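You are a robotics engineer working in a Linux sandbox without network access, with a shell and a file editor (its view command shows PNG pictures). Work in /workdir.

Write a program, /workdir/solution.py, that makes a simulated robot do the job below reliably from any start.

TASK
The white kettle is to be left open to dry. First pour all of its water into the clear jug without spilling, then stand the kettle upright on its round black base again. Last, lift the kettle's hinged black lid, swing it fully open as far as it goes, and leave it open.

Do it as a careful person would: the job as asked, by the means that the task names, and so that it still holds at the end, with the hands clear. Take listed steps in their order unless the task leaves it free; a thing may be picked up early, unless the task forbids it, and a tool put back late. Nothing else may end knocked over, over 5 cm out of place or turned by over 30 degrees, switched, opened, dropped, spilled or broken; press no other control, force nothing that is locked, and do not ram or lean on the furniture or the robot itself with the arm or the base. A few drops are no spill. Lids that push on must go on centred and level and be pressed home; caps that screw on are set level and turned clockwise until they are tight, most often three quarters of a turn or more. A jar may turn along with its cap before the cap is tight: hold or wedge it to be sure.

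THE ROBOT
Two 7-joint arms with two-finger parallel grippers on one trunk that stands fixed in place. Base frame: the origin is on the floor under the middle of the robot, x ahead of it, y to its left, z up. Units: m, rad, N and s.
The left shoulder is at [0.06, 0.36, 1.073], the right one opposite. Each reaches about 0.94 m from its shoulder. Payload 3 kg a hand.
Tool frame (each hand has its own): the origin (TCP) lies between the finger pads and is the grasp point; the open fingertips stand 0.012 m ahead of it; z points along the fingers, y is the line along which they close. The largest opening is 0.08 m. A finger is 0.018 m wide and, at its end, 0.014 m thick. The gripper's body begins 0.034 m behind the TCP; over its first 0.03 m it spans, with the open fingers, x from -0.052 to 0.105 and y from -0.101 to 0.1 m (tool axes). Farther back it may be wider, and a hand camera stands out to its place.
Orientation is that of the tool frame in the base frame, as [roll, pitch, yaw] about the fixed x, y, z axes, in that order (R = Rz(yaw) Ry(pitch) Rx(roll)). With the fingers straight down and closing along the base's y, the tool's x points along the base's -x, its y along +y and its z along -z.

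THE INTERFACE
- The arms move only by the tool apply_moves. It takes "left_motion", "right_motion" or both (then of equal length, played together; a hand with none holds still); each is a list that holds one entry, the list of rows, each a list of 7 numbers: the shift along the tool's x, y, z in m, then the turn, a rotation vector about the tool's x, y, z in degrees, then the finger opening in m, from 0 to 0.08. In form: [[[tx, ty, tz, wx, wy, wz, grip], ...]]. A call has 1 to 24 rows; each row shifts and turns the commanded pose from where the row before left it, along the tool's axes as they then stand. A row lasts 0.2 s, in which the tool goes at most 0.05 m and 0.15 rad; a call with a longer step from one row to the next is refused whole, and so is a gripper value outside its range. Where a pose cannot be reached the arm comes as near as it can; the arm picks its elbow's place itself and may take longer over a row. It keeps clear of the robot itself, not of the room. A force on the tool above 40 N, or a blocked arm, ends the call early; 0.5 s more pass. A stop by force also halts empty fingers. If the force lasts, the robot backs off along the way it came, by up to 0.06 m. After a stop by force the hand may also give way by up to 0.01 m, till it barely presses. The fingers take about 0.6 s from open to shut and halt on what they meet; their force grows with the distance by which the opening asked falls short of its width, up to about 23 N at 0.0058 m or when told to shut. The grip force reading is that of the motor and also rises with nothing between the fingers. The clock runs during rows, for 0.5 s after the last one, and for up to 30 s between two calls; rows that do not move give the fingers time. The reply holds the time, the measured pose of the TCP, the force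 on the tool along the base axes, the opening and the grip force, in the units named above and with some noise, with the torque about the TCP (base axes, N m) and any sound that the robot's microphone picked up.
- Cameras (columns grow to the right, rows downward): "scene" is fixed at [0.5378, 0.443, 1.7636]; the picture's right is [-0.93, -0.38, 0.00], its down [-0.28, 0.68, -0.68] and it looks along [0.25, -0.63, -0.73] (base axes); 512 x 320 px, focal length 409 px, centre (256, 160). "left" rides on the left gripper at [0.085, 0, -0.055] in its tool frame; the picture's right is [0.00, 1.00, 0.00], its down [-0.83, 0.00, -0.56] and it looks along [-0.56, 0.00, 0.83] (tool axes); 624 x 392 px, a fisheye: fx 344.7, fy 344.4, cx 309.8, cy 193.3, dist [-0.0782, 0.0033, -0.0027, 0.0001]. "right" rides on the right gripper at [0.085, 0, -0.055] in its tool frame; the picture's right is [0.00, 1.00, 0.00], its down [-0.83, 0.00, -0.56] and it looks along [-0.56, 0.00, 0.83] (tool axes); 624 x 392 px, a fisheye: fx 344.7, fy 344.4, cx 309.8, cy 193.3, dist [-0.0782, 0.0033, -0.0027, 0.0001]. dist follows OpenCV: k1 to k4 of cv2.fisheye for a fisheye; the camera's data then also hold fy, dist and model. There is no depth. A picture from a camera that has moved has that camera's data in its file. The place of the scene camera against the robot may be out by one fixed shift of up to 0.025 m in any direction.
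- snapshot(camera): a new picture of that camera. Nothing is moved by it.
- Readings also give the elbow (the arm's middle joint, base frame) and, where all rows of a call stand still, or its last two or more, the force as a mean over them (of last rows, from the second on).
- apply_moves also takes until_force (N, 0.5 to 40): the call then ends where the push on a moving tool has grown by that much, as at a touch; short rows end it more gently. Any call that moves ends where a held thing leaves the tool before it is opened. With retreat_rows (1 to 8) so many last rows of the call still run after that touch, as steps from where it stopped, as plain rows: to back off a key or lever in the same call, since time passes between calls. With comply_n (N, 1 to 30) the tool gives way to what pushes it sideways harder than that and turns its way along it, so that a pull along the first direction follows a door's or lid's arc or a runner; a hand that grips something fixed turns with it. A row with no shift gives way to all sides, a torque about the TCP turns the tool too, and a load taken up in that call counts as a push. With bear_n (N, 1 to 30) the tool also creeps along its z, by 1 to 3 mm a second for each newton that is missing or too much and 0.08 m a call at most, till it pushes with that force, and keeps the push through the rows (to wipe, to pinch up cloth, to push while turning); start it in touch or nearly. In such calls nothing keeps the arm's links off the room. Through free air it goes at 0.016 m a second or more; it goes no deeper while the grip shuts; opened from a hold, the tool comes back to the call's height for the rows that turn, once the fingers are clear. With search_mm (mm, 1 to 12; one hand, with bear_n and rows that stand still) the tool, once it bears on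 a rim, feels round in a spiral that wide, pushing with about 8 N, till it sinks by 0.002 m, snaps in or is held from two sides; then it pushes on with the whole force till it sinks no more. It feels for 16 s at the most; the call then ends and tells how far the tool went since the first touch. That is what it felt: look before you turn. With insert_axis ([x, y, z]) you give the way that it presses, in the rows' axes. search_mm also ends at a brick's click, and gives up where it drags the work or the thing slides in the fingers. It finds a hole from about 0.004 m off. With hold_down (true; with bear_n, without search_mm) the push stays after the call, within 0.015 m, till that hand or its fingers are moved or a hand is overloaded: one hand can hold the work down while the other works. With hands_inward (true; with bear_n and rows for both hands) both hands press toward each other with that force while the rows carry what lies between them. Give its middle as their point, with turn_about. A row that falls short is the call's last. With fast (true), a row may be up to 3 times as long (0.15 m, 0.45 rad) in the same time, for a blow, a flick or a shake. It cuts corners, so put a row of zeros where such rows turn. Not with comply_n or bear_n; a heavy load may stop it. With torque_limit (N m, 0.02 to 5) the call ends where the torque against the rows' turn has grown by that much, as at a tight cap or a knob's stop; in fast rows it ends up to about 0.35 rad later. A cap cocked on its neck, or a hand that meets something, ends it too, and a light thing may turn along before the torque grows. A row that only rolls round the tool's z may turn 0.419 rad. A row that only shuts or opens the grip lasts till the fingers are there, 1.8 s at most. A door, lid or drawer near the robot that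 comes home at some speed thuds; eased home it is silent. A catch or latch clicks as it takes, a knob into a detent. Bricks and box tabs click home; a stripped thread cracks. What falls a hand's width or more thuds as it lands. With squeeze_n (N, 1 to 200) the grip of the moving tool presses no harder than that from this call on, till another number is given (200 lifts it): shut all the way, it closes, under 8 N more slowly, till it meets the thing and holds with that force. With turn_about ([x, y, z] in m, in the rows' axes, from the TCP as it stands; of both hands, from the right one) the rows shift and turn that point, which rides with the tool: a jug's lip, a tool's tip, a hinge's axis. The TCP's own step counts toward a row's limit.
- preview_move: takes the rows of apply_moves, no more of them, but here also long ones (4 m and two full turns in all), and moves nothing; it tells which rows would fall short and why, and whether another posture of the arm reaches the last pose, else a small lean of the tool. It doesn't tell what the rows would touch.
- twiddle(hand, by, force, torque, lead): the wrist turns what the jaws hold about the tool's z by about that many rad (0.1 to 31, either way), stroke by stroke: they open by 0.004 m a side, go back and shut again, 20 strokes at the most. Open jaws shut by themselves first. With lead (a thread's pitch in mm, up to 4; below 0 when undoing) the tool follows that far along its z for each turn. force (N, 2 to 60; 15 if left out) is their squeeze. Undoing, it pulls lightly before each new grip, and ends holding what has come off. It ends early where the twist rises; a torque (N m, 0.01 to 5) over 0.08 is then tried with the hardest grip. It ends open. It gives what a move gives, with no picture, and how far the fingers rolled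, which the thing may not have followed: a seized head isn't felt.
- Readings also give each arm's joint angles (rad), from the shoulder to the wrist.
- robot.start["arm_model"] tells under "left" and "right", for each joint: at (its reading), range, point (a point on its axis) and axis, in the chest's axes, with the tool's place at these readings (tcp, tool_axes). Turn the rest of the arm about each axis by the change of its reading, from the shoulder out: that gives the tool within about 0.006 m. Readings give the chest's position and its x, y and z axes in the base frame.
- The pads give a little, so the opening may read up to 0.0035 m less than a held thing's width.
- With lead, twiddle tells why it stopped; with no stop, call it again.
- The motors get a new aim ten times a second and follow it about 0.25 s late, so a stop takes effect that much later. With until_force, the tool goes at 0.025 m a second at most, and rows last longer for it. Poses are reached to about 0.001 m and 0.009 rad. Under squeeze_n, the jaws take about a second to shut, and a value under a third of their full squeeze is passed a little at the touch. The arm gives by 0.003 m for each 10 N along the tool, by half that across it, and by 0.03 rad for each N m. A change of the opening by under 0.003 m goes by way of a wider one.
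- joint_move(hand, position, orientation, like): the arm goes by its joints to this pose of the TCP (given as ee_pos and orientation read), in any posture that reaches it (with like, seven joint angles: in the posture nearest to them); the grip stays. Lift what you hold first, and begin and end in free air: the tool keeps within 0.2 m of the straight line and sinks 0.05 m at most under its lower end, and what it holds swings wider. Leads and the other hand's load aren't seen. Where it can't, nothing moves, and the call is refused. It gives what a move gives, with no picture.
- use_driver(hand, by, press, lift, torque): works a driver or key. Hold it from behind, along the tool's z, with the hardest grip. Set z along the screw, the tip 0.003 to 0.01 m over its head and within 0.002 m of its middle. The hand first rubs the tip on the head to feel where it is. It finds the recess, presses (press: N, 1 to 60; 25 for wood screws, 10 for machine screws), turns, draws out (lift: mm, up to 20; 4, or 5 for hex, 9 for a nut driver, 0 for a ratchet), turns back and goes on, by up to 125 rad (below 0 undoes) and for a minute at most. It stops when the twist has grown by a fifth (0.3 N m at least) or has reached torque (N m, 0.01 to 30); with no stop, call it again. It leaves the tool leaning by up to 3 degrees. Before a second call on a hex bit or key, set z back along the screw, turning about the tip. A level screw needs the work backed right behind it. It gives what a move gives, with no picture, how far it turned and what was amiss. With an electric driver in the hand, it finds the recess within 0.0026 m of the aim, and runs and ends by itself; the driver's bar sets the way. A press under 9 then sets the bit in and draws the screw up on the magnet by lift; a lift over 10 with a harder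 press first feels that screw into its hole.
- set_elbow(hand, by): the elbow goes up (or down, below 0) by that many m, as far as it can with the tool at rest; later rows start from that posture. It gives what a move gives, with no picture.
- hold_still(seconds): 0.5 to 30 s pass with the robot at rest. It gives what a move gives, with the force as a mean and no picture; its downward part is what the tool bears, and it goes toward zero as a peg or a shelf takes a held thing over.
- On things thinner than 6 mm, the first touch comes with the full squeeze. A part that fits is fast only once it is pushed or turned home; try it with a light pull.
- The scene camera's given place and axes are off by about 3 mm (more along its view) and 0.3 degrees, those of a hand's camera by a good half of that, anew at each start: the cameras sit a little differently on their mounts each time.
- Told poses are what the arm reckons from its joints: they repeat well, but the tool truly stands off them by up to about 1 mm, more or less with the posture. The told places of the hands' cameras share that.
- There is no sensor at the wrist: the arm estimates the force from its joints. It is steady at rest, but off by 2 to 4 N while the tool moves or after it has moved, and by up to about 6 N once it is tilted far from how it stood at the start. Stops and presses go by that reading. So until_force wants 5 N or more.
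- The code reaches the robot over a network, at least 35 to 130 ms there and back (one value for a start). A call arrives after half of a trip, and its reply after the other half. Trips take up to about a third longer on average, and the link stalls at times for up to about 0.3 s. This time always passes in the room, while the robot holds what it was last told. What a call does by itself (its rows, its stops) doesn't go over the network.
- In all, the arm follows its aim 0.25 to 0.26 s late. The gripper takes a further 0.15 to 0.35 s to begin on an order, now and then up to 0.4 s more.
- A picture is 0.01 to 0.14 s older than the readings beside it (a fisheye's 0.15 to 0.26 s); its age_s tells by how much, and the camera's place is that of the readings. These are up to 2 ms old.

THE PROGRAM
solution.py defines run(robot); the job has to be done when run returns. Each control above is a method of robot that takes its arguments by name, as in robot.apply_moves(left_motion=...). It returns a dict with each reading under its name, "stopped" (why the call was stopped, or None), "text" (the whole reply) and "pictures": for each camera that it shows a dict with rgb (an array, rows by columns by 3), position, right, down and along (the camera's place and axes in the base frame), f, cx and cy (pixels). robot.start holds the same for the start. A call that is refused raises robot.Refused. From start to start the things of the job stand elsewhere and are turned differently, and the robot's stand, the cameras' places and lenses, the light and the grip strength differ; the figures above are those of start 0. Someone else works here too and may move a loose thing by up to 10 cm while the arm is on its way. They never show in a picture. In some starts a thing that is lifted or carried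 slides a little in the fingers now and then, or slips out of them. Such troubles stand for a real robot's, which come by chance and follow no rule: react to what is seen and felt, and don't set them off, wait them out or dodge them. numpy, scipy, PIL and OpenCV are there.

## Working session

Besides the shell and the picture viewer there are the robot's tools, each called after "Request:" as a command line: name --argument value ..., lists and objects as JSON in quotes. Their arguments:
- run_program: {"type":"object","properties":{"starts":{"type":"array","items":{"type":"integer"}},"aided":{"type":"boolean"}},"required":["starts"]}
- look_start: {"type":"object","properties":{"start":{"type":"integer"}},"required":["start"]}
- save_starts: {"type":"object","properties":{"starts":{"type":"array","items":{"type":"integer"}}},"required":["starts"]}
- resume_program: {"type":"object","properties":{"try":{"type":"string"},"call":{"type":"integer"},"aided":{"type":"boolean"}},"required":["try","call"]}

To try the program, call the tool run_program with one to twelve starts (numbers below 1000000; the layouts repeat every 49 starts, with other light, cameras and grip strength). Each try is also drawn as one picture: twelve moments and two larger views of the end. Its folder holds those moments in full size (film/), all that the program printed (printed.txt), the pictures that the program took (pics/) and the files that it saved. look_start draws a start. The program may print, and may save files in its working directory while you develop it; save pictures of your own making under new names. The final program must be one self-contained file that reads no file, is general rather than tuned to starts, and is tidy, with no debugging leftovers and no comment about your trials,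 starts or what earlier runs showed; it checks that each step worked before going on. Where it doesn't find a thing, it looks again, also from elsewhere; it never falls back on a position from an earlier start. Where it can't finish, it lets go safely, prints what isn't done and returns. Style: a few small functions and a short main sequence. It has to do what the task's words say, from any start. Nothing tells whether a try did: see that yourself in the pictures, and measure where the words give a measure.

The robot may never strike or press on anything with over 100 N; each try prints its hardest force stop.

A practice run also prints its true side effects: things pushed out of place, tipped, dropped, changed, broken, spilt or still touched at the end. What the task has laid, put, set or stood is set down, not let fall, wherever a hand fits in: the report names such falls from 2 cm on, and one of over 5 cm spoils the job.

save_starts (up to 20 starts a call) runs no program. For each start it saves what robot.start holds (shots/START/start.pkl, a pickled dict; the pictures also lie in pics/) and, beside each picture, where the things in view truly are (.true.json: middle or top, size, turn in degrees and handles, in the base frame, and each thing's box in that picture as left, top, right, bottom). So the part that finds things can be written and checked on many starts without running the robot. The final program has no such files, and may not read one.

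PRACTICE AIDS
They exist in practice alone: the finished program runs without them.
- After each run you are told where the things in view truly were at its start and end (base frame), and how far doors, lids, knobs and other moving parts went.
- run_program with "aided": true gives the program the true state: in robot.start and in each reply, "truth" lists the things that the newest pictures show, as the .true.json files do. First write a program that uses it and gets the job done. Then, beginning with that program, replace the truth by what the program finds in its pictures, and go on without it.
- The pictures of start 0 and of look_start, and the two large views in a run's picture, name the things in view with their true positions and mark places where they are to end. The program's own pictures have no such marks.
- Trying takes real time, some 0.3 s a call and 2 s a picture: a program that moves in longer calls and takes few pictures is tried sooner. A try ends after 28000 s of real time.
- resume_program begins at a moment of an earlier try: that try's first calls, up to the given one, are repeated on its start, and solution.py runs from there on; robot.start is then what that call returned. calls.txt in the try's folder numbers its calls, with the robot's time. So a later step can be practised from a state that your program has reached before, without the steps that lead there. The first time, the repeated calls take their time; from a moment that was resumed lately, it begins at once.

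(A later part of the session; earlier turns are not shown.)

View /workdir/pics/a.png

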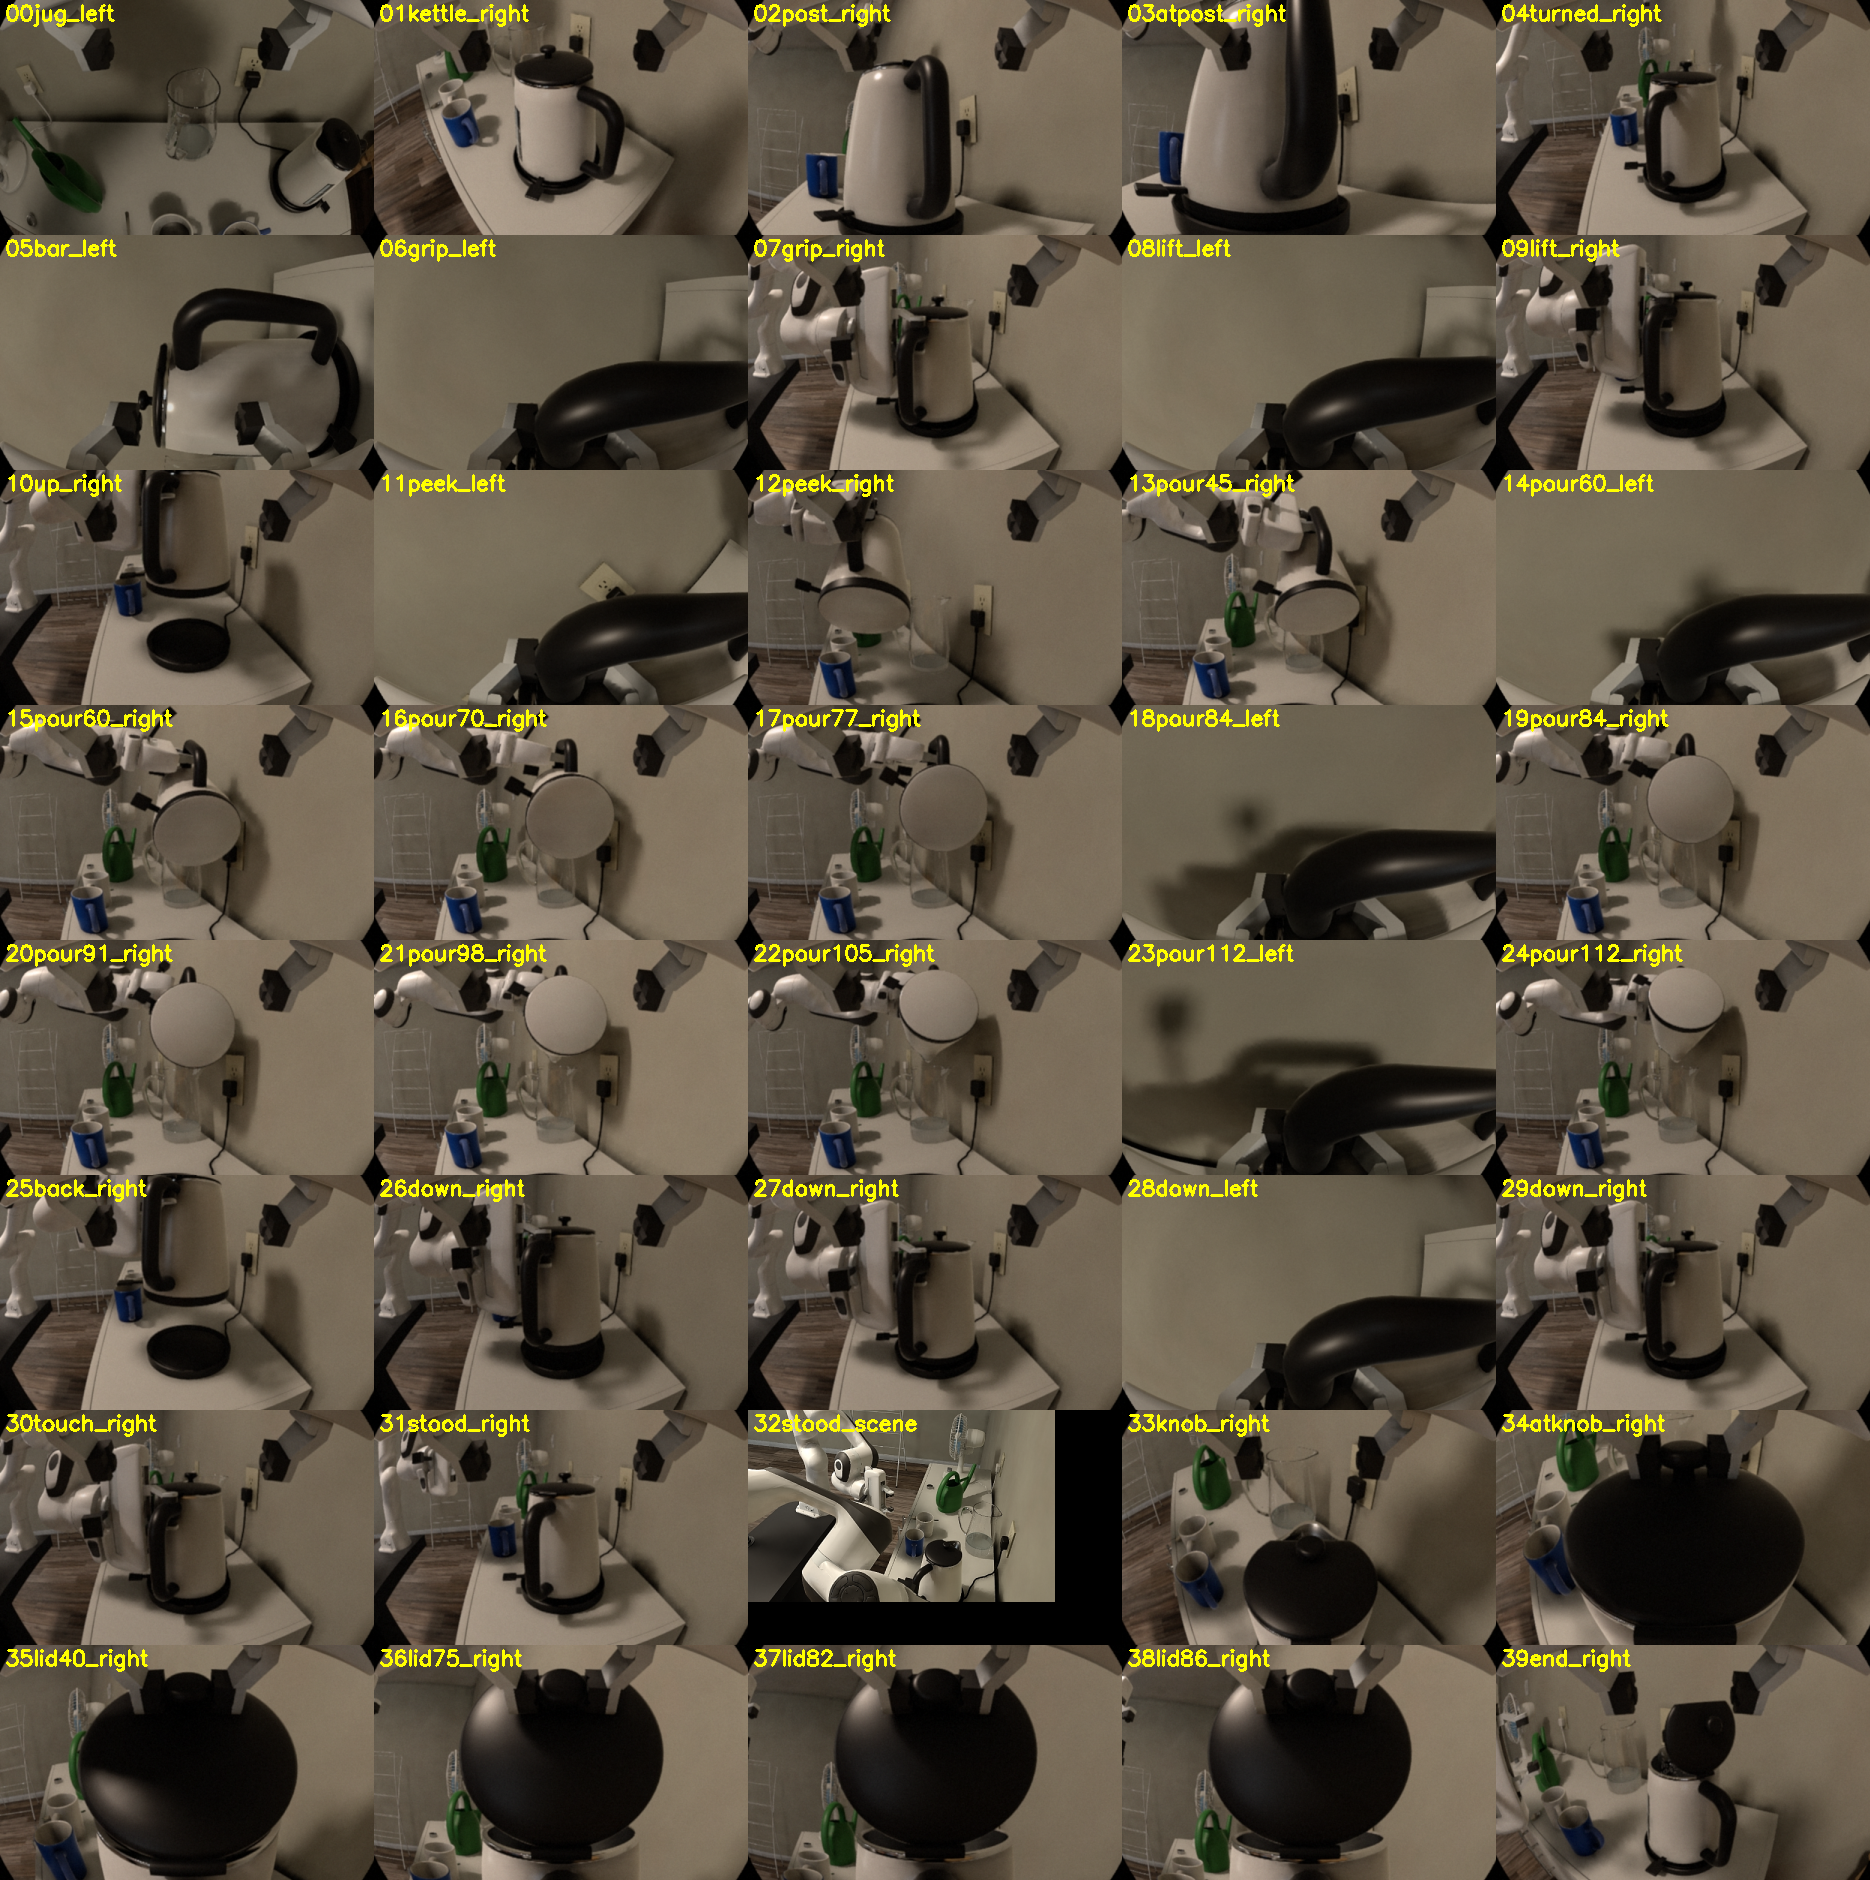

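```bash
cd /workdir; ls; ls dev runs; cat dev/lib.py; cat dev/a1.py
```

```text
dev
geo.py
kin.py
mont.py
pics
reach.py
reach2.py
reach3.py
runs
shots
solution.py
start0
summ.py
vw.py
dev:
a1.py
e1.py
e2.py
e3.py
e4.py
e5.py
lib.py

runs:
004_start1
005_start1
006_start0
007_start0
008_start0
009_start0
010_start2
import numpy as np, pickle
from scipy.spatial.transform import Rotation as Rot

def unit(v):
    v=np.asarray(v,float); return v/np.linalg.norm(v)
def frame(z,xh):
    z=unit(z); x=np.asarray(xh,float); x=unit(x-z*(x@z)); return np.column_stack([x,np.cross(z,x),z])
def rot(axis,deg): return Rot.from_rotvec(unit(axis)*np.radians(deg)).as_matrix()
CAM_P=np.array([0.085,0,-0.055]); CAM_R=np.column_stack([[0,1,0],unit([-0.8275,0,-0.5615]),unit([-0.5615,0,0.8275])])
def view_pose(eye,target,xh):
    a=unit(np.asarray(target,float)-eye); d=-np.asarray(xh,float); d=unit(d-a*(d@a))
    R=np.column_stack([np.cross(d,a),d,a])@CAM_R.T
    return np.asarray(eye,float)-R@CAM_P,R
class Bot:
    def __init__(s,robot):
        s.r=robot; s.last=robot.start; s.grip={h:0.08 if robot.start[h+'_gripper_width']>0.07 else 0.0 for h in('left','right')}; s.n=0; s.log=[]
    def pose(s,h):
        return np.array(s.last[h+'_ee_pos']),Rot.from_euler('xyz',s.last[h+'_orientation']).as_matrix()
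    def show(s,h,tag=''):
        L=s.last
        print(tag,'t',L['time'],'p',L[h+'_ee_pos'],'o',L[h+'_orientation'],'F',L[h+'_wrist_force'],'T',L[h+'_wrist_torque'],'w',L[h+'_gripper_width'],L[h+'_finger_force'],'q',L[h+'_joint angles'],'stop',L['stopped'])
    def rows(s,h,poses,step=0.04,turn=0.13):
        p,R=s.pose(h); out=[]
        for p1,R1 in poses:
            rv=Rot.from_matrix(R.T@R1).as_rotvec()
            n=max(1,int(np.ceil(max(np.linalg.norm(p1-p)/step,np.linalg.norm(rv)/turn))))
            dR=Rot.from_rotvec(rv/n).as_matrix(); d=(p1-p)/n
            for i in range(n):
                out.append([*map(float,R.T@d),*map(float,np.degrees(rv/n)),s.grip[h]]); R=R@dR
            p=np.array(p1,float)
        return out
    def play(s,h,rows,**kw):
        for i in range(0,len(rows),24):
            s.last=s.r.apply_moves(**{h+'_motion':[rows[i:i+24]]},**kw)
            if s.last['stopped']: print('STOP',s.last['stopped']); break
        return s.last
    def go(s,h,p,R=None,step=0.04,turn=0.13,**kw):
        if R is None: R=s.pose(h)[1]
        s.play(h,s.rows(h,[(np.array(p,float),R)],step,turn),**kw)
        p1,R1=s.pose(h); e=np.linalg.norm(p1-p); a=np.degrees(Rot.from_matrix(R1.T@R).magnitude())
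        if e>0.003 or a>1.5: print('  off by',np.round(p1-p,4),round(a,1))
        return s.last
    def fingers(s,h,w,n=1,**kw):
        s.grip[h]=w; return s.play(h,[[0,0,0,0,0,0,w]]*n,**kw)
    def snap(s,cam,name=None):
        r=s.r.snapshot(camera=cam); P=r['pictures'][cam]
        rec=dict(P); rec['truth']=r.get('truth'); rec['read']={k:v for k,v in s.last.items() if k not in('pictures','arm_model','truth')}
        pickle.dump(rec,open(f'v_{name or s.n}.pkl','wb')); s.n+=1
        return P
def truth(r,name):
    for t in r['truth']:
        if t['name']==name: return t
def kpose(tr):
    """True kettle frame (origin on the axis, 16 mm under its foot; x to the spout) from the aid."""
    T={t['name']:t for t in tr}; k=T['kettle']
    M=[[-0.0315,0,0.114],[-0.125,0,0.129]]; W=[k['centre'],k['handles'][0]]
    if 'kettle lid' in T:
        l=T['kettle lid']; M+=[[-0.062,0,0.215],[-0.062,-0.1,0.215]]; W+=[l['pivot'],np.array(l['pivot'])+0.1*np.array(l['axis'])]
    else: return None
    M=np.array(M);W=np.array(W); R=Rot.align_vectors(W-W.mean(0),M-M.mean(0))[0].as_matrix()
    return W.mean(0)-R@M.mean(0),R
def ktell(robot,b,h,cam,tag='',name=None):
    P=b.snap(cam,name) if name else None
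    tr=pickle.load(open(f'v_{name}.pkl','rb'))['truth'] if name else robot.snapshot(camera=cam)['truth']
    try: o,R=kpose(tr)
    except Exception: print(tag,'no truth'); return None
    p,Rt=b.pose(h); L=b.last
    print(tag,'K',np.round(o,4),'ypr',np.round(Rot.from_matrix(R).as_euler('ZYX',degrees=True),1),'tcp in K',np.round(R.T@(p-o),4),'F',L[h+'_wrist_force'],'T',L[h+'_wrist_torque'],'w',L[h+'_gripper_width'],L[h+'_finger_force'],[t['now'] for t in tr if t['name']=='kettle lid'])
    return o,R
Z=np.array([0,0,1.]); LIP=np.array([0.076,0,0.209]); HINGE=np.array([-0.062,0,0.215]); KNOB=np.array([0.013,0,0.238])
def T(p,R):
    M=np.eye(4); M[:3,:3]=R; M[:3,3]=p; return M
def sh(*v): return T(np.array(v,float).ravel(),np.eye(3))
def tn(ax,d): return T([0,0,0],rot(ax,d))
inv=np.linalg.inv
def blend(A,B,t):
    return T(A[:3,3]+t*(B[:3,3]-A[:3,3]),A[:3,:3]@Rot.from_rotvec(t*Rot.from_matrix(A[:3,:3].T@B[:3,:3]).as_rotvec()).as_matrix())
def heading(M): return np.degrees(np.arctan2(-M[0,1],M[1,1]))
def tilt(M): return np.degrees(np.arccos(np.clip(M[2,2],-1,1)))
class B(Bot):
    def H(s,h): return T(*s.pose(h))
    def follow(s,h,path,step=0.035,turn=0.11,**kw):
        ts=np.linspace(0,1,21); P=[path(t) for t in ts]
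        n=sum(max(np.linalg.norm(b[:3,3]-a[:3,3])/step,Rot.from_matrix(a[:3,:3].T@b[:3,:3]).magnitude()/turn) for a,b in zip(P,P[1:]))
        calls=max(1,int(np.ceil(n/19))); n=min(24,int(np.ceil(n/calls*1.25))+1)
        e=np.minimum(np.minimum(np.arange(1,n+1),np.arange(n,0,-1)),max(1,n/5)); e=np.cumsum(e)/e.sum()
        for c in range(calls):
            A=s.H(h); err=inv(path(c/calls))@A; rows=[]
            for t in e:
                N=path((c+t)/calls)@blend(err,np.eye(4),t); D=inv(A)@N; A=N
                rows.append([*map(float,D[:3,3]),*map(float,np.degrees(Rot.from_matrix(D[:3,:3]).as_rotvec())),s.grip[h]])
            s.last=s.r.apply_moves(**{h+'_motion':[rows]},**kw)
            if s.last['stopped']: print('STOP',s.last['stopped']); return False
        D=inv(path(1))@s.H(h); d=np.linalg.norm(D[:3,3]); a=np.degrees(Rot.from_matrix(D[:3,:3]).magnitude())
        if d>0.004 or a>2: print('  off',h,round(d,4),round(a,1),s.last[h+'_joint angles'],s.last['text'][:200].split('time')[0])
        return True
    def to(s,h,G,**kw):
        A=s.H(h); return s.follow(h,lambda t:blend(A,G,t),**kw)
    def see(s,cams,name):
        tr={}
        for c in cams:
            s.snap(c,f'{s.n:02d}{name}_{c}'); rec=pickle.load(open(f'v_{s.n-1:02d}{name}_{c}.pkl','rb'))
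            for t in rec['truth']: tr[t['name']]=t
        s.tr=tr
        if 'water jug' in tr:
            j=tr['water jug']; a=np.radians(j['yaw']); J=np.array([j['centre'][0]-0.0245*np.cos(a),j['centre'][1]-0.0245*np.sin(a),1.009])
            if hasattr(s,'J') and np.linalg.norm(J-s.J)>0.003: print('!!! JUG MOVED',name,np.round(J-s.J,3))
            s.J=J
        r=kpose(list(tr.values())) if 'kettle' in tr else None
        if r is None: print('no truth',name); return None
        K=T(*r); L=s.last; G=inv(K)@s.H('left')
        print(name,'t',L['time'],'K',np.round(K[:3,3],4),'head %.1f tilt %.1f'%(heading(K),tilt(K)),'lid',tr['kettle lid']['now'],end=' ')
        if s.grip['left']==0: print('tcp',np.round(1e3*G[:3,3]),'rel',np.round(Rot.from_matrix(BAR[:3,:3]@G[:3,:3].T).as_euler('ZYX',degrees=True),1),'lip',np.round(1e3*(K[:3,:3]@LIP+K[:3,3]-s.J)),'Fz',L['left_wrist_force'][2],'w',L['left_gripper_width'],L['left_finger_force'],np.round(L['left_joint angles'],1),end='')
        print()
        return K
_R=rot([0,1,0],5)@frame([np.cos(np.radians(80)),-np.sin(np.radians(80)),0],[-1,0,0]); BAR=T(np.array([-0.088,0,0.1945])+0.002*_R[:,2],_R)
POST=T([-0.1245,0,0.125],rot(Z,-25)@frame([np.cos(.45),0,-np.sin(.45)],[0,0,-1]))
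def look(b,h,eye,target):
    d=np.array(target)-eye; b.to(h,T(*view_pose(np.array(eye),target,[-d[0],-d[1],-0.3])))
def stand(p,s,th=0): return sh(p)@tn(Z,s)@tn([0,1,0],th)
def lip_at(p,s,th): return stand(p,s,th)@sh(-LIP)
def run(robot):
    b=B(robot); K=T(*kpose(robot.start['truth'])); k=K[:3,3]
    look(b,'left',k+[-0.14,0.30,0.48],k+[0.08,0.30,0.18]); b.see(['left'],'jug')
    look(b,'right',k+[-0.18,-0.22,0.34],k+[0,-0.02,0.12]); K=b.see(['right'],'kettle')
    b.grip['right']=0.065
    for i in range(3):
        b.to('right',K@POST@sh(0,0,-0.09)); K1=b.see(['right'],'post')
        moved=np.linalg.norm((K1-K)[:3,3])>0.01; K=K1
        if not moved: break
        print('!!! KETTLE MOVED')
    b.to('right',K@POST,step=0.015); b.see(['right'],'atpost'); b.fingers('right',0.0)
    s0=57; turn=s0-heading(K); b.follow('right',lambda t:K@tn(Z,t*turn)@POST,turn=0.04)
    b.fingers('right',0.06); b.to('right',b.H('right')@sh(0,0,-0.08)); b.grip['right']=0.08
    k=K[:3,3]; eye=k+[-0.08,-0.36,0.27]
    look(b,'right',eye,k+[0,0,0.13]); K=b.see(['right'],'turned'); base=K[:3,3].copy()
    G=sh(0,0,0.1)@K@BAR@sh(0,0,-0.12)
    b.last=robot.joint_move(hand='left',position=list(G[:3,3]),orientation=list(Rot.from_matrix(G[:3,:3]).as_euler('xyz')),like=[0.7,0.65,0.15,1.5,-2.3,0.7,-2.2])
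    b.grip['left']=0.05
    for i in range(3):
        b.to('left',K@BAR@sh(0,0,-0.09)); K1=b.see(['left'],'bar')
        moved=np.linalg.norm((K1-K)[:3,3])>0.01; K=K1
        if not moved: break
        print('!!! KETTLE MOVED')
    b.to('left',K@BAR,step=0.012); b.fingers('left',0.0); b.last=robot.hold_still(seconds=1)
    K=b.see(['left','right'],'grip'); hold=inv(K)@b.H('left')
    def carry(K1,**kw):
        K0=b.H('left')@inv(hold); A=K0@sh(LIP); Bb=K1@sh(LIP)
        return b.follow('left',lambda t:blend(A,Bb,t)@sh(-LIP)@hold,**kw)
    carry(sh(0,0,0.035)@K,step=0.004); b.last=robot.hold_still(seconds=1); K=b.see(['left','right'],'lift'); hold=inv(K)@b.H('left')
    carry(stand(base+[0,0,0.13],s0),step=0.012); K=b.see(['right'],'up'); hold=inv(K)@b.H('left')
    s=76; d=rot(Z,s)[:,0]; n=rot(Z,s)[:,1]
    carry(lip_at(b.J+0.14*n-0.06*d+[0,0,0.10],s,40),step=0.012,turn=0.04)
    look(b,'right',eye+[0,0.12,0],b.J+[-0.03,-0.12,0.03])
    K=b.see(['left','right'],'peek'); hold=inv(K)@b.H('left')
    def spot(th): return lip_at(b.J-0.018*d+[0,0,0.022+0.05/np.tan(np.radians(min(th,90)))],s,th)
    for th in (45,60,70,77,84,91,98,105,112):
        carry(spot(th),step=0.012,turn=0.04 if th<=70 else 0.012)
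        if th>70: b.last=robot.hold_still(seconds=1)
        K=b.see(['left','right'] if th in(60,84,112) else ['right'],'pour%d'%th); hold=inv(K)@b.H('left')
    b.last=robot.hold_still(seconds=3)
    carry(spot(75),turn=0.04,step=0.012); carry(lip_at(b.J-0.06*d+[0,0,0.11],s,45),turn=0.04,step=0.012)
    look(b,'right',eye,k+[0,0,0.13])
    carry(stand(base+[0,0,0.13],s0),step=0.012,turn=0.04); K=b.see(['right'],'back'); hold=inv(K)@b.H('left')
    base=np.array([*b.tr['kettle base']['centre'][:2],0.8])
    for z in (0.04,0.014,0.012):
        carry(stand(base+[0,0,z],s0),step=0.008,turn=0.03); K=b.see(['left','right'] if z==0.012 else ['right'],'down'); hold=inv(K)@b.H('left')
    carry(stand(base+[0,0,-0.004],s0),step=0.0015,until_force=6); K=b.see(['right'],'touch')
    b.fingers('left',0.05); b.to('left',b.H('left')@sh(0,0,-0.1),step=0.015); b.to('left',sh(-0.1,0.2,0.15)@b.H('left'))
    K=b.see(['right'],'stood'); b.see(['scene'],'stood')
    def knob(a): 
        pitch=np.radians(75-50*a/82); p=HINGE+rot([0,1,0],-a)@(KNOB-HINGE)
        return T(p,frame([np.cos(pitch),0,-np.sin(pitch)],[-1,0,-1]))
    b.grip['right']=0.05
    b.to('right',K@knob(0)@sh(0,0,-0.09)); K=b.see(['right'],'knob')
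    b.to('right',K@knob(0),step=0.012); b.show('right'); b.fingers('right',0.0,squeeze_n=10); b.show('right'); b.see(['right'],'atknob')
    for a0,a1 in((0,40),(40,75),(75,82),(82,86)):
        b.follow('right',lambda t:K@knob(a0+t*(a1-a0)),step=0.008,turn=0.04); b.show('right'); b.see(['right'],'lid%d'%a1)
    b.fingers('right',0.05); b.to('right',b.H('right')@sh(0,0,-0.08),step=0.015)
    look(b,'right',k+[-0.28,-0.14,0.36],k+[0,0,0.2]); b.last=robot.hold_still(seconds=2); b.see(['right'],'end')
```

```bash
cd /workdir; cat geo.py kin.py reach.py mont.py vw.py; cat runs/010_start2/printed.txt | head -150; ls runs/010_start2
```

```text
import numpy as np,cv2,pickle
def project(c,P):
    d=np.asarray(P,float)-c['position']; x,y,z=d@c['right'],d@c['down'],d@c['along']
    if c.get('model')=='fisheye':
        r=np.hypot(x,y)+1e-12; t=np.arctan2(r,z); k=c['dist']; t2=t*t
        s=t*(1+t2*(k[0]+t2*(k[1]+t2*(k[2]+t2*k[3]))))/r
    else: s=1/z
    return np.stack([c['cx']+c['f']*x*s,c['cy']+c.get('fy',c['f'])*y*s],-1)
def ray(c,uv):
    uv=np.asarray(uv,float); x=(uv[...,0]-c['cx'])/c['f']; y=(uv[...,1]-c['cy'])/c.get('fy',c['f'])
    if c.get('model')=='fisheye':
        rd=np.hypot(x,y)+1e-12; t=rd.copy(); k=c['dist']
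        for _ in range(20):
            t2=t*t; t=rd/(1+t2*(k[0]+t2*(k[1]+t2*(k[2]+t2*k[3]))))
        x,y,z=x/rd*np.sin(t),y/rd*np.sin(t),np.cos(t)
    else: z=np.ones_like(x)
    d=x[...,None]*c['right']+y[...,None]*c['down']+z[...,None]*c['along']
    return d/np.linalg.norm(d,axis=-1,keepdims=True)
def rect(c,o,eu,ev,ur,vr,res=0.0003,grid=0.01,gamma=0.6):
    u=np.arange(ur[0],ur[1],res); v=np.arange(vr[1],vr[0],-res)
    U,V=np.meshgrid(u,v); P=np.array(o)+U[...,None]*np.array(eu)+V[...,None]*np.array(ev)
    m=project(c,P).astype(np.float32)
    im=cv2.remap(c['rgb'][...,::-1].copy(),m[...,0],m[...,1],cv2.INTER_CUBIC)
    im=(255*(im/255.)**gamma).astype(np.uint8)
    if grid:
        ov=im.copy()
        for g in np.arange(np.ceil(ur[0]/grid),ur[1]/grid):
            x=int(round((g*grid-ur[0])/res)); cv2.line(ov,(x,0),(x,len(v)),(0,255,255) if g%5==0 else (255,255,0),1)
            if g%2==0: cv2.putText(im,str(int(round(g*grid*1000))),(x+2,12),0,0.4,(0,0,255),1);cv2.putText(ov,str(int(round(g*grid*1000))),(x+2,12),0,0.4,(0,0,255),1)
        for g in np.arange(np.ceil(vr[0]/grid),vr[1]/grid):
            y=int(round((vr[1]-g*grid)/res)); cv2.line(ov,(0,y),(len(u),y),(0,255,255) if g%5==0 else (255,255,0),1)
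            if g%2==0: cv2.putText(im,str(int(round(g*grid*1000))),(2,y-2),0,0.4,(0,0,255),1);cv2.putText(ov,str(int(round(g*grid*1000))),(2,y-2),0,0.4,(0,0,255),1)
        im=cv2.addWeighted(im,0.75,ov,0.25,0)
    return im
def load(f): return pickle.load(open(f,'rb'))
import numpy as np,pickle
from scipy.spatial.transform import Rotation as Rot
def rmat(a,t):
    K=np.array([[0,-a[2],a[1]],[a[2],0,-a[0]],[-a[1],a[0],0]]); return np.eye(3)+np.sin(t)*K+(1-np.cos(t))*K@K
def logm(R):
    v=np.array([R[2,1]-R[1,2],R[0,2]-R[2,0],R[1,0]-R[0,1]])/2; s=np.linalg.norm(v); c=(np.trace(R)-1)/2
    return v*(np.arctan2(s,c)/s if s>1e-9 else 1)
class Arm:
    def __init__(s,start,h):
        m=start['arm_model'][h]; s.at=np.array(m['at']); s.lim=np.array(m['range']); c=np.array(start['chest position'])
        s.pt=np.array(m['point'])+c; s.ax=np.array(m['axis']); s.ax/=np.linalg.norm(s.ax,axis=1)[:,None]
        s.tcp=np.array(m['tcp'])+c; s.R0=Rot.from_matrix(np.array(m['tool_axes']).T).as_matrix()
    def fk(s,q):
        R=np.eye(3);t=np.zeros(3);P=[];A=[]
        for i in range(7):
            P.append(R@s.pt[i]+t);A.append(R@s.ax[i])
            Ri=rmat(s.ax[i],q[i]-s.at[i]); t=t+R@(s.pt[i]-Ri@s.pt[i]); R=R@Ri
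        return R@s.tcp+t,R@s.R0,np.array(P),np.array(A)
    def ik(s,p,R,q,margin=0.05,it=60):
        q=np.array(q,float); lo=s.lim[:,0]+margin; hi=s.lim[:,1]-margin; lo[3]=0.5
        for _ in range(it):
            p0,R0,P,A=s.fk(q); e=np.r_[p-p0,0.3*logm(R@R0.T)]
            if np.linalg.norm(e)<2e-4: break
            J=np.vstack([np.cross(A,p0-P).T,0.3*A.T])
            for _2 in range(3):
                d=J.T@np.linalg.solve(J@J.T+1e-4*np.eye(6)+0.05*(e@e)*np.eye(6),e)
                bad=((q<=lo)&(d<0))|((q>=hi)&(d>0))
                if not bad.any(): break
                J=J.copy();J[:,bad]=0
            d*=min(1,0.3/(np.abs(d).max()+1e-9)); q=np.clip(q+d,lo,hi)
        return q,np.linalg.norm(e)
import json,numpy as np,pickle
from kin import *
exec(open('dev/lib.py').read())
def things(s):
    T={}
    for c in ['scene','left','right']:
        for t in json.load(open(f'shots/{s}/pics/000_{c}.true.json'))['things']: T.setdefault(t['name'],t)
    k=T['kettle'];j=T['water jug']; K=np.array([k['centre'][0],k['centre'][1]+0.0315,0.8])
    a=np.radians(j['yaw']); J=np.array([j['centre'][0]-0.028*np.cos(a),j['centre'][1]-0.028*np.sin(a),0.8])
    return K,J,j['yaw']
if __name__=='__main__':
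  for s in range(49):
    K,J,y=things(s); st=pickle.load(open(f'shots/{s}/start.pkl','rb')); A=Arm(st,'left')
    # kettle frame: x to spout, z up
    phi=60; Rg=frame([np.cos(np.radians(phi)),-np.sin(np.radians(phi)),0],[1,0,0]); g=np.array([-0.084,0,0.192]); lip=np.array([0.078,0,0.21])
    q=A.at; out=[]
    Rk=rot([0,0,1],20); 
    q,e=A.ik(np.array([0.5,0.0,1.15]),Rk@Rg,q); q,e=A.ik(K+Rk@g,Rk@Rg,q); out.append(e); q0=q
    for th in(0,30,60,90,120):
        Rk=rot([0,0,1],60)@rot([0,1,0],th); L=J+[0,0,0.25]-0.02*rot([0,0,1],60)[:,0]
        q,e=A.ik(L+Rk@(g-lip),Rk@Rg,q); out.append(e)
    print(s,np.round(J-K,3)[:2],'dR %.2f dL %.2f'%(np.hypot(*(J[:2]-[.06,-.36])),np.hypot(*(J[:2]-[.06,.36]))),np.round(np.array(out)*1000).astype(int),np.round(q0,1),np.round(q,1))
import cv2,numpy as np,sys
def mont(files,out,cols,scale=1,labels=None):
    ims=[]
    for i,f in enumerate(files):
        im=cv2.imread(f) if isinstance(f,str) else f.copy()
        im=cv2.resize(im,None,fx=scale,fy=scale,interpolation=cv2.INTER_CUBIC if scale>1 else cv2.INTER_AREA)
        if labels: cv2.putText(im,str(labels[i]),(5,20),0,0.7,(0,255,255),2)
        ims.append(im)
    h=max(i.shape[0] for i in ims);w=max(i.shape[1] for i in ims)
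    ims=[cv2.copyMakeBorder(i,0,h-i.shape[0],0,w-i.shape[1],0) for i in ims]
    while len(ims)%cols: ims.append(np.zeros_like(ims[0]))
    cv2.imwrite(out,np.vstack([np.hstack(ims[i:i+cols]) for i in range(0,len(ims),cols)]))
if __name__=='__main__':
    for c in['left','scene','right']:
        r=range(1,13)
        mont([f'shots/{s}/pics/000_{c}.png' for s in r],f'pics/m_{c}.png',3,1,list(r))
import sys,glob,pickle,os
from mont import mont
d=sorted(glob.glob('runs/*'))[-1] if len(sys.argv)<2 or sys.argv[1]=='-' else glob.glob('runs/'+sys.argv[1]+'*')[0]
pat=sys.argv[2] if len(sys.argv)>2 else ''
fs=sorted(glob.glob(d+f'/v_{pat}*.pkl'))
ims=[]
for f in fs:
    c=pickle.load(open(f,'rb')); im=c['rgb'][...,::-1]
    if c['down'][2]>0.05 : im=im[::-1,::-1]
    ims.append(im.copy())
mont(ims,'pics/a.png',3 if len(ims)<13 else 5,1 if len(ims)<13 else 0.6,[os.path.basename(f)[2:-4] for f in fs])
jug t 2.2 K [ 0.78   -0.1015  0.8001] head 90.0 tilt 0.1 lid -0.0 
kettle t 5.3 K [ 0.78   -0.1015  0.8001] head 90.0 tilt 0.1 lid -0.0 
post t 8.4 K [ 0.78   -0.1015  0.8001] head 90.0 tilt 0.1 lid -0.0 
atpost t 10.9 K [ 0.78   -0.1015  0.8001] head 90.0 tilt 0.1 lid -0.0 
turned t 22.5 K [ 0.7783 -0.1017  0.7996] head 58.0 tilt 0.4 lid -0.0 
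bar t 28.3 K [ 0.7783 -0.1017  0.7996] head 58.0 tilt 0.4 lid -0.0 
grip t 34.3 K [ 0.7783 -0.1017  0.7996] head 58.0 tilt 0.4 lid -0.0 tcp [-87.  -1. 194.] rel [0.  0.9 0.1] lip [ -93. -223.   -1.] Fz -1.8 w 0.0243 35.9 [ 0.8  0.8 -0.2  1.3 -2.6  0.6 -1.8]
lift t 39.1 K [ 0.7734 -0.1109  0.8286] head 58.2 tilt 3.2 lid -0.0 tcp [-87.  -1. 195.] rel [-0.   2.8  0. ] lip [ -93. -223.   24.] Fz -16.4 w 0.0241 35.5 [ 0.8  0.8 -0.2  1.3 -2.5  0.6 -1.9]
up t 42.3 K [ 0.779  -0.102   0.9304] head 56.9 tilt 0.3 lid -0.0 tcp [-86.  -1. 195.] rel [-0.1  2.3 -0.1] lip [ -93. -225.  131.] Fz -15.4 w 0.0241 36.1 [ 0.8  0.7 -0.2  1.3 -2.5  0.4 -2. ]
peek t 51.3 K [ 0.7158 -0.0221  0.997 ] head 75.5 tilt 39.8 lid -0.0 tcp [-87.  -2. 195.] rel [-0.5  2.1 -0.2] lip [-148.  -23.  100.] Fz -13.6 w 0.0239 35.9 [ 0.7  0.2 -0.3  1.7 -2.2  0.4 -1.6]
pour45 t 55.6 K [ 0.8584 -0.025   0.9865] head 76.4 tilt 44.6 lid -0.0 tcp [-87.  -2. 195.] rel [-0.   1.9 -0.1] lip [ -6. -17.  73.] Fz -14.2 w 0.0239 36.2 [ 0.5  0.7 -0.2  1.  -1.9  0.1 -1.8]
pour60 t 58.4 K [ 0.856  -0.0411  1.0207] head 76.2 tilt 59.5 lid -0.0 tcp [-86.  -2. 195.] rel [ 0.3  1.4 -0.1] lip [ -4. -16.  52.] Fz -14.6 w 0.0239 35.7 [ 0.4  0.8 -0.2  1.  -1.9  0.  -1.6]
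pour70 t 60.7 K [ 0.8526 -0.0454  1.0481] head 75.5 tilt 69.9 lid -0.0 tcp [-87.  -2. 195.] rel [0.3 1.1 0.3] lip [ -4. -17.  40.] Fz -15.0 w 0.0239 35.8 [ 0.3  0.8 -0.2  1.  -1.9 -0.  -1.4]
pour77 t 66.1 K [ 0.854  -0.0435  1.0685] head 76.1 tilt 76.5 lid -0.0 tcp [-86.  -2. 195.] rel [0.4 0.6 0.5] lip [ -5. -16.  35.] Fz -14.1 w 0.0239 36.4 [ 0.3  0.8 -0.1  0.9 -2.  -0.1 -1.3]
pour84 t 71.4 K [ 0.8543 -0.0392  1.0886] head 75.6 tilt 83.7 lid -0.0 tcp [-87.  -2. 195.] rel [1.  0.3 0.9] lip [ -5. -17.  27.] Fz -13.3 w 0.0241 36.1 [ 0.2  0.8 -0.   0.9 -2.1 -0.1 -1.1]
pour91 t 76.9 K [ 0.855  -0.0308  1.1102] head 75.4 tilt 90.8 lid 0.0 tcp [-86.  -2. 195.] rel [ 1.5 -0.1  1.3] lip [ -6. -16.  22.] Fz -12.4 w 0.0241 35.4 [ 0.1  0.8  0.1  0.8 -2.2 -0.1 -0.9]
pour98 t 82.2 K [ 0.8578 -0.02    1.1344] head 75.3 tilt 97.7 lid 0.1 tcp [-86.  -1. 195.] rel [ 1.8 -0.3  1.7] lip [ -5. -16.  22.] Fz -10.1 w 0.0241 36.0 [-0.   0.9  0.2  0.8 -2.3 -0.1 -0.8]
pour105 t 88.3 K [ 0.8613 -0.0067  1.1594] head 75.6 tilt 105.1 lid 0.3 tcp [-87.  -2. 195.] rel [ 2.5 -0.2  2.1] lip [ -7. -17.  23.] Fz -11.5 w 0.0241 36.4 [-0.1  0.9  0.3  0.8 -2.3 -0.1 -0.7]
pour112 t 93.4 K [0.8677 0.0093 1.181 ] head 75.9 tilt 112.3 lid 0.4 tcp [-87.  -2. 195.] rel [ 2.5 -0.3  2.3] lip [ -4. -18.  23.] Fz -11.6 w 0.0241 35.9 [-0.2  0.9  0.5  0.8 -2.4 -0.1 -0.7]
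back t 115.7 K [ 0.7754 -0.1084  0.9272] head 57.3 tilt 1.7 lid -0.0 tcp [-86.  -2. 195.] rel [2.7 1.3 2.4] lip [ -93. -226.  125.] Fz -13.3 w 0.0238 36.2 [ 0.8  0.7 -0.2  1.3 -2.6  0.4 -1.9]
down t 119.6 K [ 0.7791 -0.1004  0.8401] head 57.4 tilt 0.1 lid -0.0 tcp [-86.  -2. 195.] rel [2.9 1.5 2.3] lip [ -92. -224.   40.] Fz -11.5 w 0.0238 36.3 [ 0.8  0.8 -0.2  1.3 -2.7  0.6 -1.8]
down t 121.5 K [ 0.7794 -0.1033  0.8131] head 56.8 tilt 0.4 lid -0.0 tcp [-86.  -2. 195.] rel [2.9 1.6 2.6] lip [ -90. -227.   13.] Fz -12.1 w 0.0238 36.1 [ 0.8  0.8 -0.2  1.3 -2.7  0.6 -1.8]
down t 122.7 K [ 0.7821 -0.1031  0.813 ] head 56.8 tilt 0.4 lid -0.0 tcp [-86.  -1. 195.] rel [2.7 1.6 2.5] lip [ -90. -226.   13.] Fz -12.4 w 0.0238 35.7 [ 0.8  0.8 -0.2  1.3 -2.7  0.6 -1.7]
STOP stopped in row 16 (left hand): the force on the tool changed by as much as was asked; the commanded pose now lies on the row's line, as far along as the tool got
touch t 126.8 K [ 0.7789 -0.1019  0.7997] head 57.5 tilt 0.3 lid -0.0 tcp [-86.  -2. 195.] rel [3.  1.9 2.4] lip [ -92. -224.   -1.] Fz -7.5 w 0.0238 35.9 [ 0.8  0.8 -0.2  1.3 -2.7  0.7 -1.8]
  off left 0.0765 1.0 [2.367, 0.091, -1.731, 2.354, -2.854, 0.798, -1.623] 
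stood t 136.1 K [ 0.7801 -0.1017  0.7998] head 57.1 tilt 0.2 lid -0.0 
stood t 136.1 K [ 0.7801 -0.1017  0.7998] head 57.1 tilt 0.2 lid -0.0 
knob t 139.2 K [ 0.7801 -0.1017  0.7998] head 57.1 tilt 0.2 lid -0.0 
 t 142.1 p [0.7869, -0.0886, 1.0382] o [-3.135, 0.262, -2.142] F [-0.1, -0.7, -1.2] T [0.1, 0.07, -0.08] w 0.05 0.0 q [0.304, 0.653, 0.033, 1.265, 0.161, 1.019, -0.742] stop None
 t 144.9 p [0.7873, -0.0888, 1.0379] o [-3.141, 0.255, -2.143] F [-0.7, -0.8, -0.9] T [0.1, -0.09, -0.07] w 0.0234 9.7 q [0.304, 0.66, 0.033, 1.25, 0.161, 1.035, -0.74] stop None
atknob t 144.9 K [ 0.7791 -0.1004  0.8001] head 57.4 tilt 0.1 lid -0.0 
 t 148.6 p [0.7696, -0.1163, 1.0807] o [-3.138, 0.691, -2.143] F [1.9, 0.9, -0.8] T [0.08, -0.01, -0.09] w 0.0234 9.8 q [0.07, 0.412, 0.244, 1.674, 0.616, 0.613, -1.157] stop None
lid40 t 148.6 K [ 0.7791 -0.1014  0.8001] head 57.4 tilt 0.1 lid 39.6 
 t 152.0 p [0.7438, -0.1567, 1.0937] o [-3.133, 1.058, -2.138] F [0.8, -0.7, 3.9] T [0.11, 0.14, -0.28] w 0.0234 9.6 q [-0.206, 0.3, 0.466, 1.874, 1.328, 0.571, -1.843] stop None
lid75 t 152.0 K [ 0.7789 -0.1019  0.7997] head 57.5 tilt 0.3 lid 76.0 
 t 153.5 p [0.7396, -0.1626, 1.0927] o [-3.129, 1.131, -2.135] F [0.6, 0.9, 2.2] T [0.23, -0.03, -0.3] w 0.0234 8.5 q [-0.246, 0.291, 0.483, 1.899, 1.463, 0.611, -1.974] stop None
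lid82 t 153.5 K [ 0.7784 -0.1022  0.7995] head 57.3 tilt 0.4 lid 81.4 
 t 154.9 p [0.7358, -0.1667, 1.0923] o [-3.136, 1.176, -2.143] F [1.6, 3.6, 4.6] T [0.23, -0.02, -0.4] w 0.0234 9.3 q [-0.271, 0.281, 0.492, 1.922, 1.543, 0.641, -2.047] stop None
lid86 t 154.9 K [ 0.7791 -0.1008  0.8013] head 57.3 tilt 1.1 lid 82.0 
end t 164.2 K [ 0.7791 -0.1014  0.7998] head 57.3 tilt 0.2 lid 82.0 
calls.txt
film
film.png
pics
printed.txt
solution.py
v_00jug_left.pkl
v_01kettle_right.pkl
v_02post_right.pkl
v_03atpost_right.pkl
v_04turned_right.pkl
v_05bar_left.pkl
v_06grip_left.pkl
v_07grip_right.pkl
v_08lift_left.pkl
v_09lift_right.pkl
v_10up_right.pkl
v_11peek_left.pkl
v_12peek_right.pkl
v_13pour45_right.pkl
v_14pour60_left.pkl
v_15pour60_right.pkl
v_16pour70_right.pkl
v_17pour77_right.pkl
v_18pour84_left.pkl
v_19pour84_right.pkl
v_20pour91_right.pkl
v_21pour98_right.pkl
v_22pour105_right.pkl
v_23pour112_left.pkl
v_24pour112_right.pkl
v_25back_right.pkl
v_26down_right.pkl
v_27down_right.pkl
v_28down_left.pkl
v_29down_right.pkl
v_30touch_right.pkl
v_31stood_right.pkl
v_32stood_scene.pkl
v_33knob_right.pkl
v_34atknob_right.pkl
v_35lid40_right.pkl
v_36lid75_right.pkl
v_37lid82_right.pkl
v_38lid86_right.pkl
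v_39end_right.pkl
```

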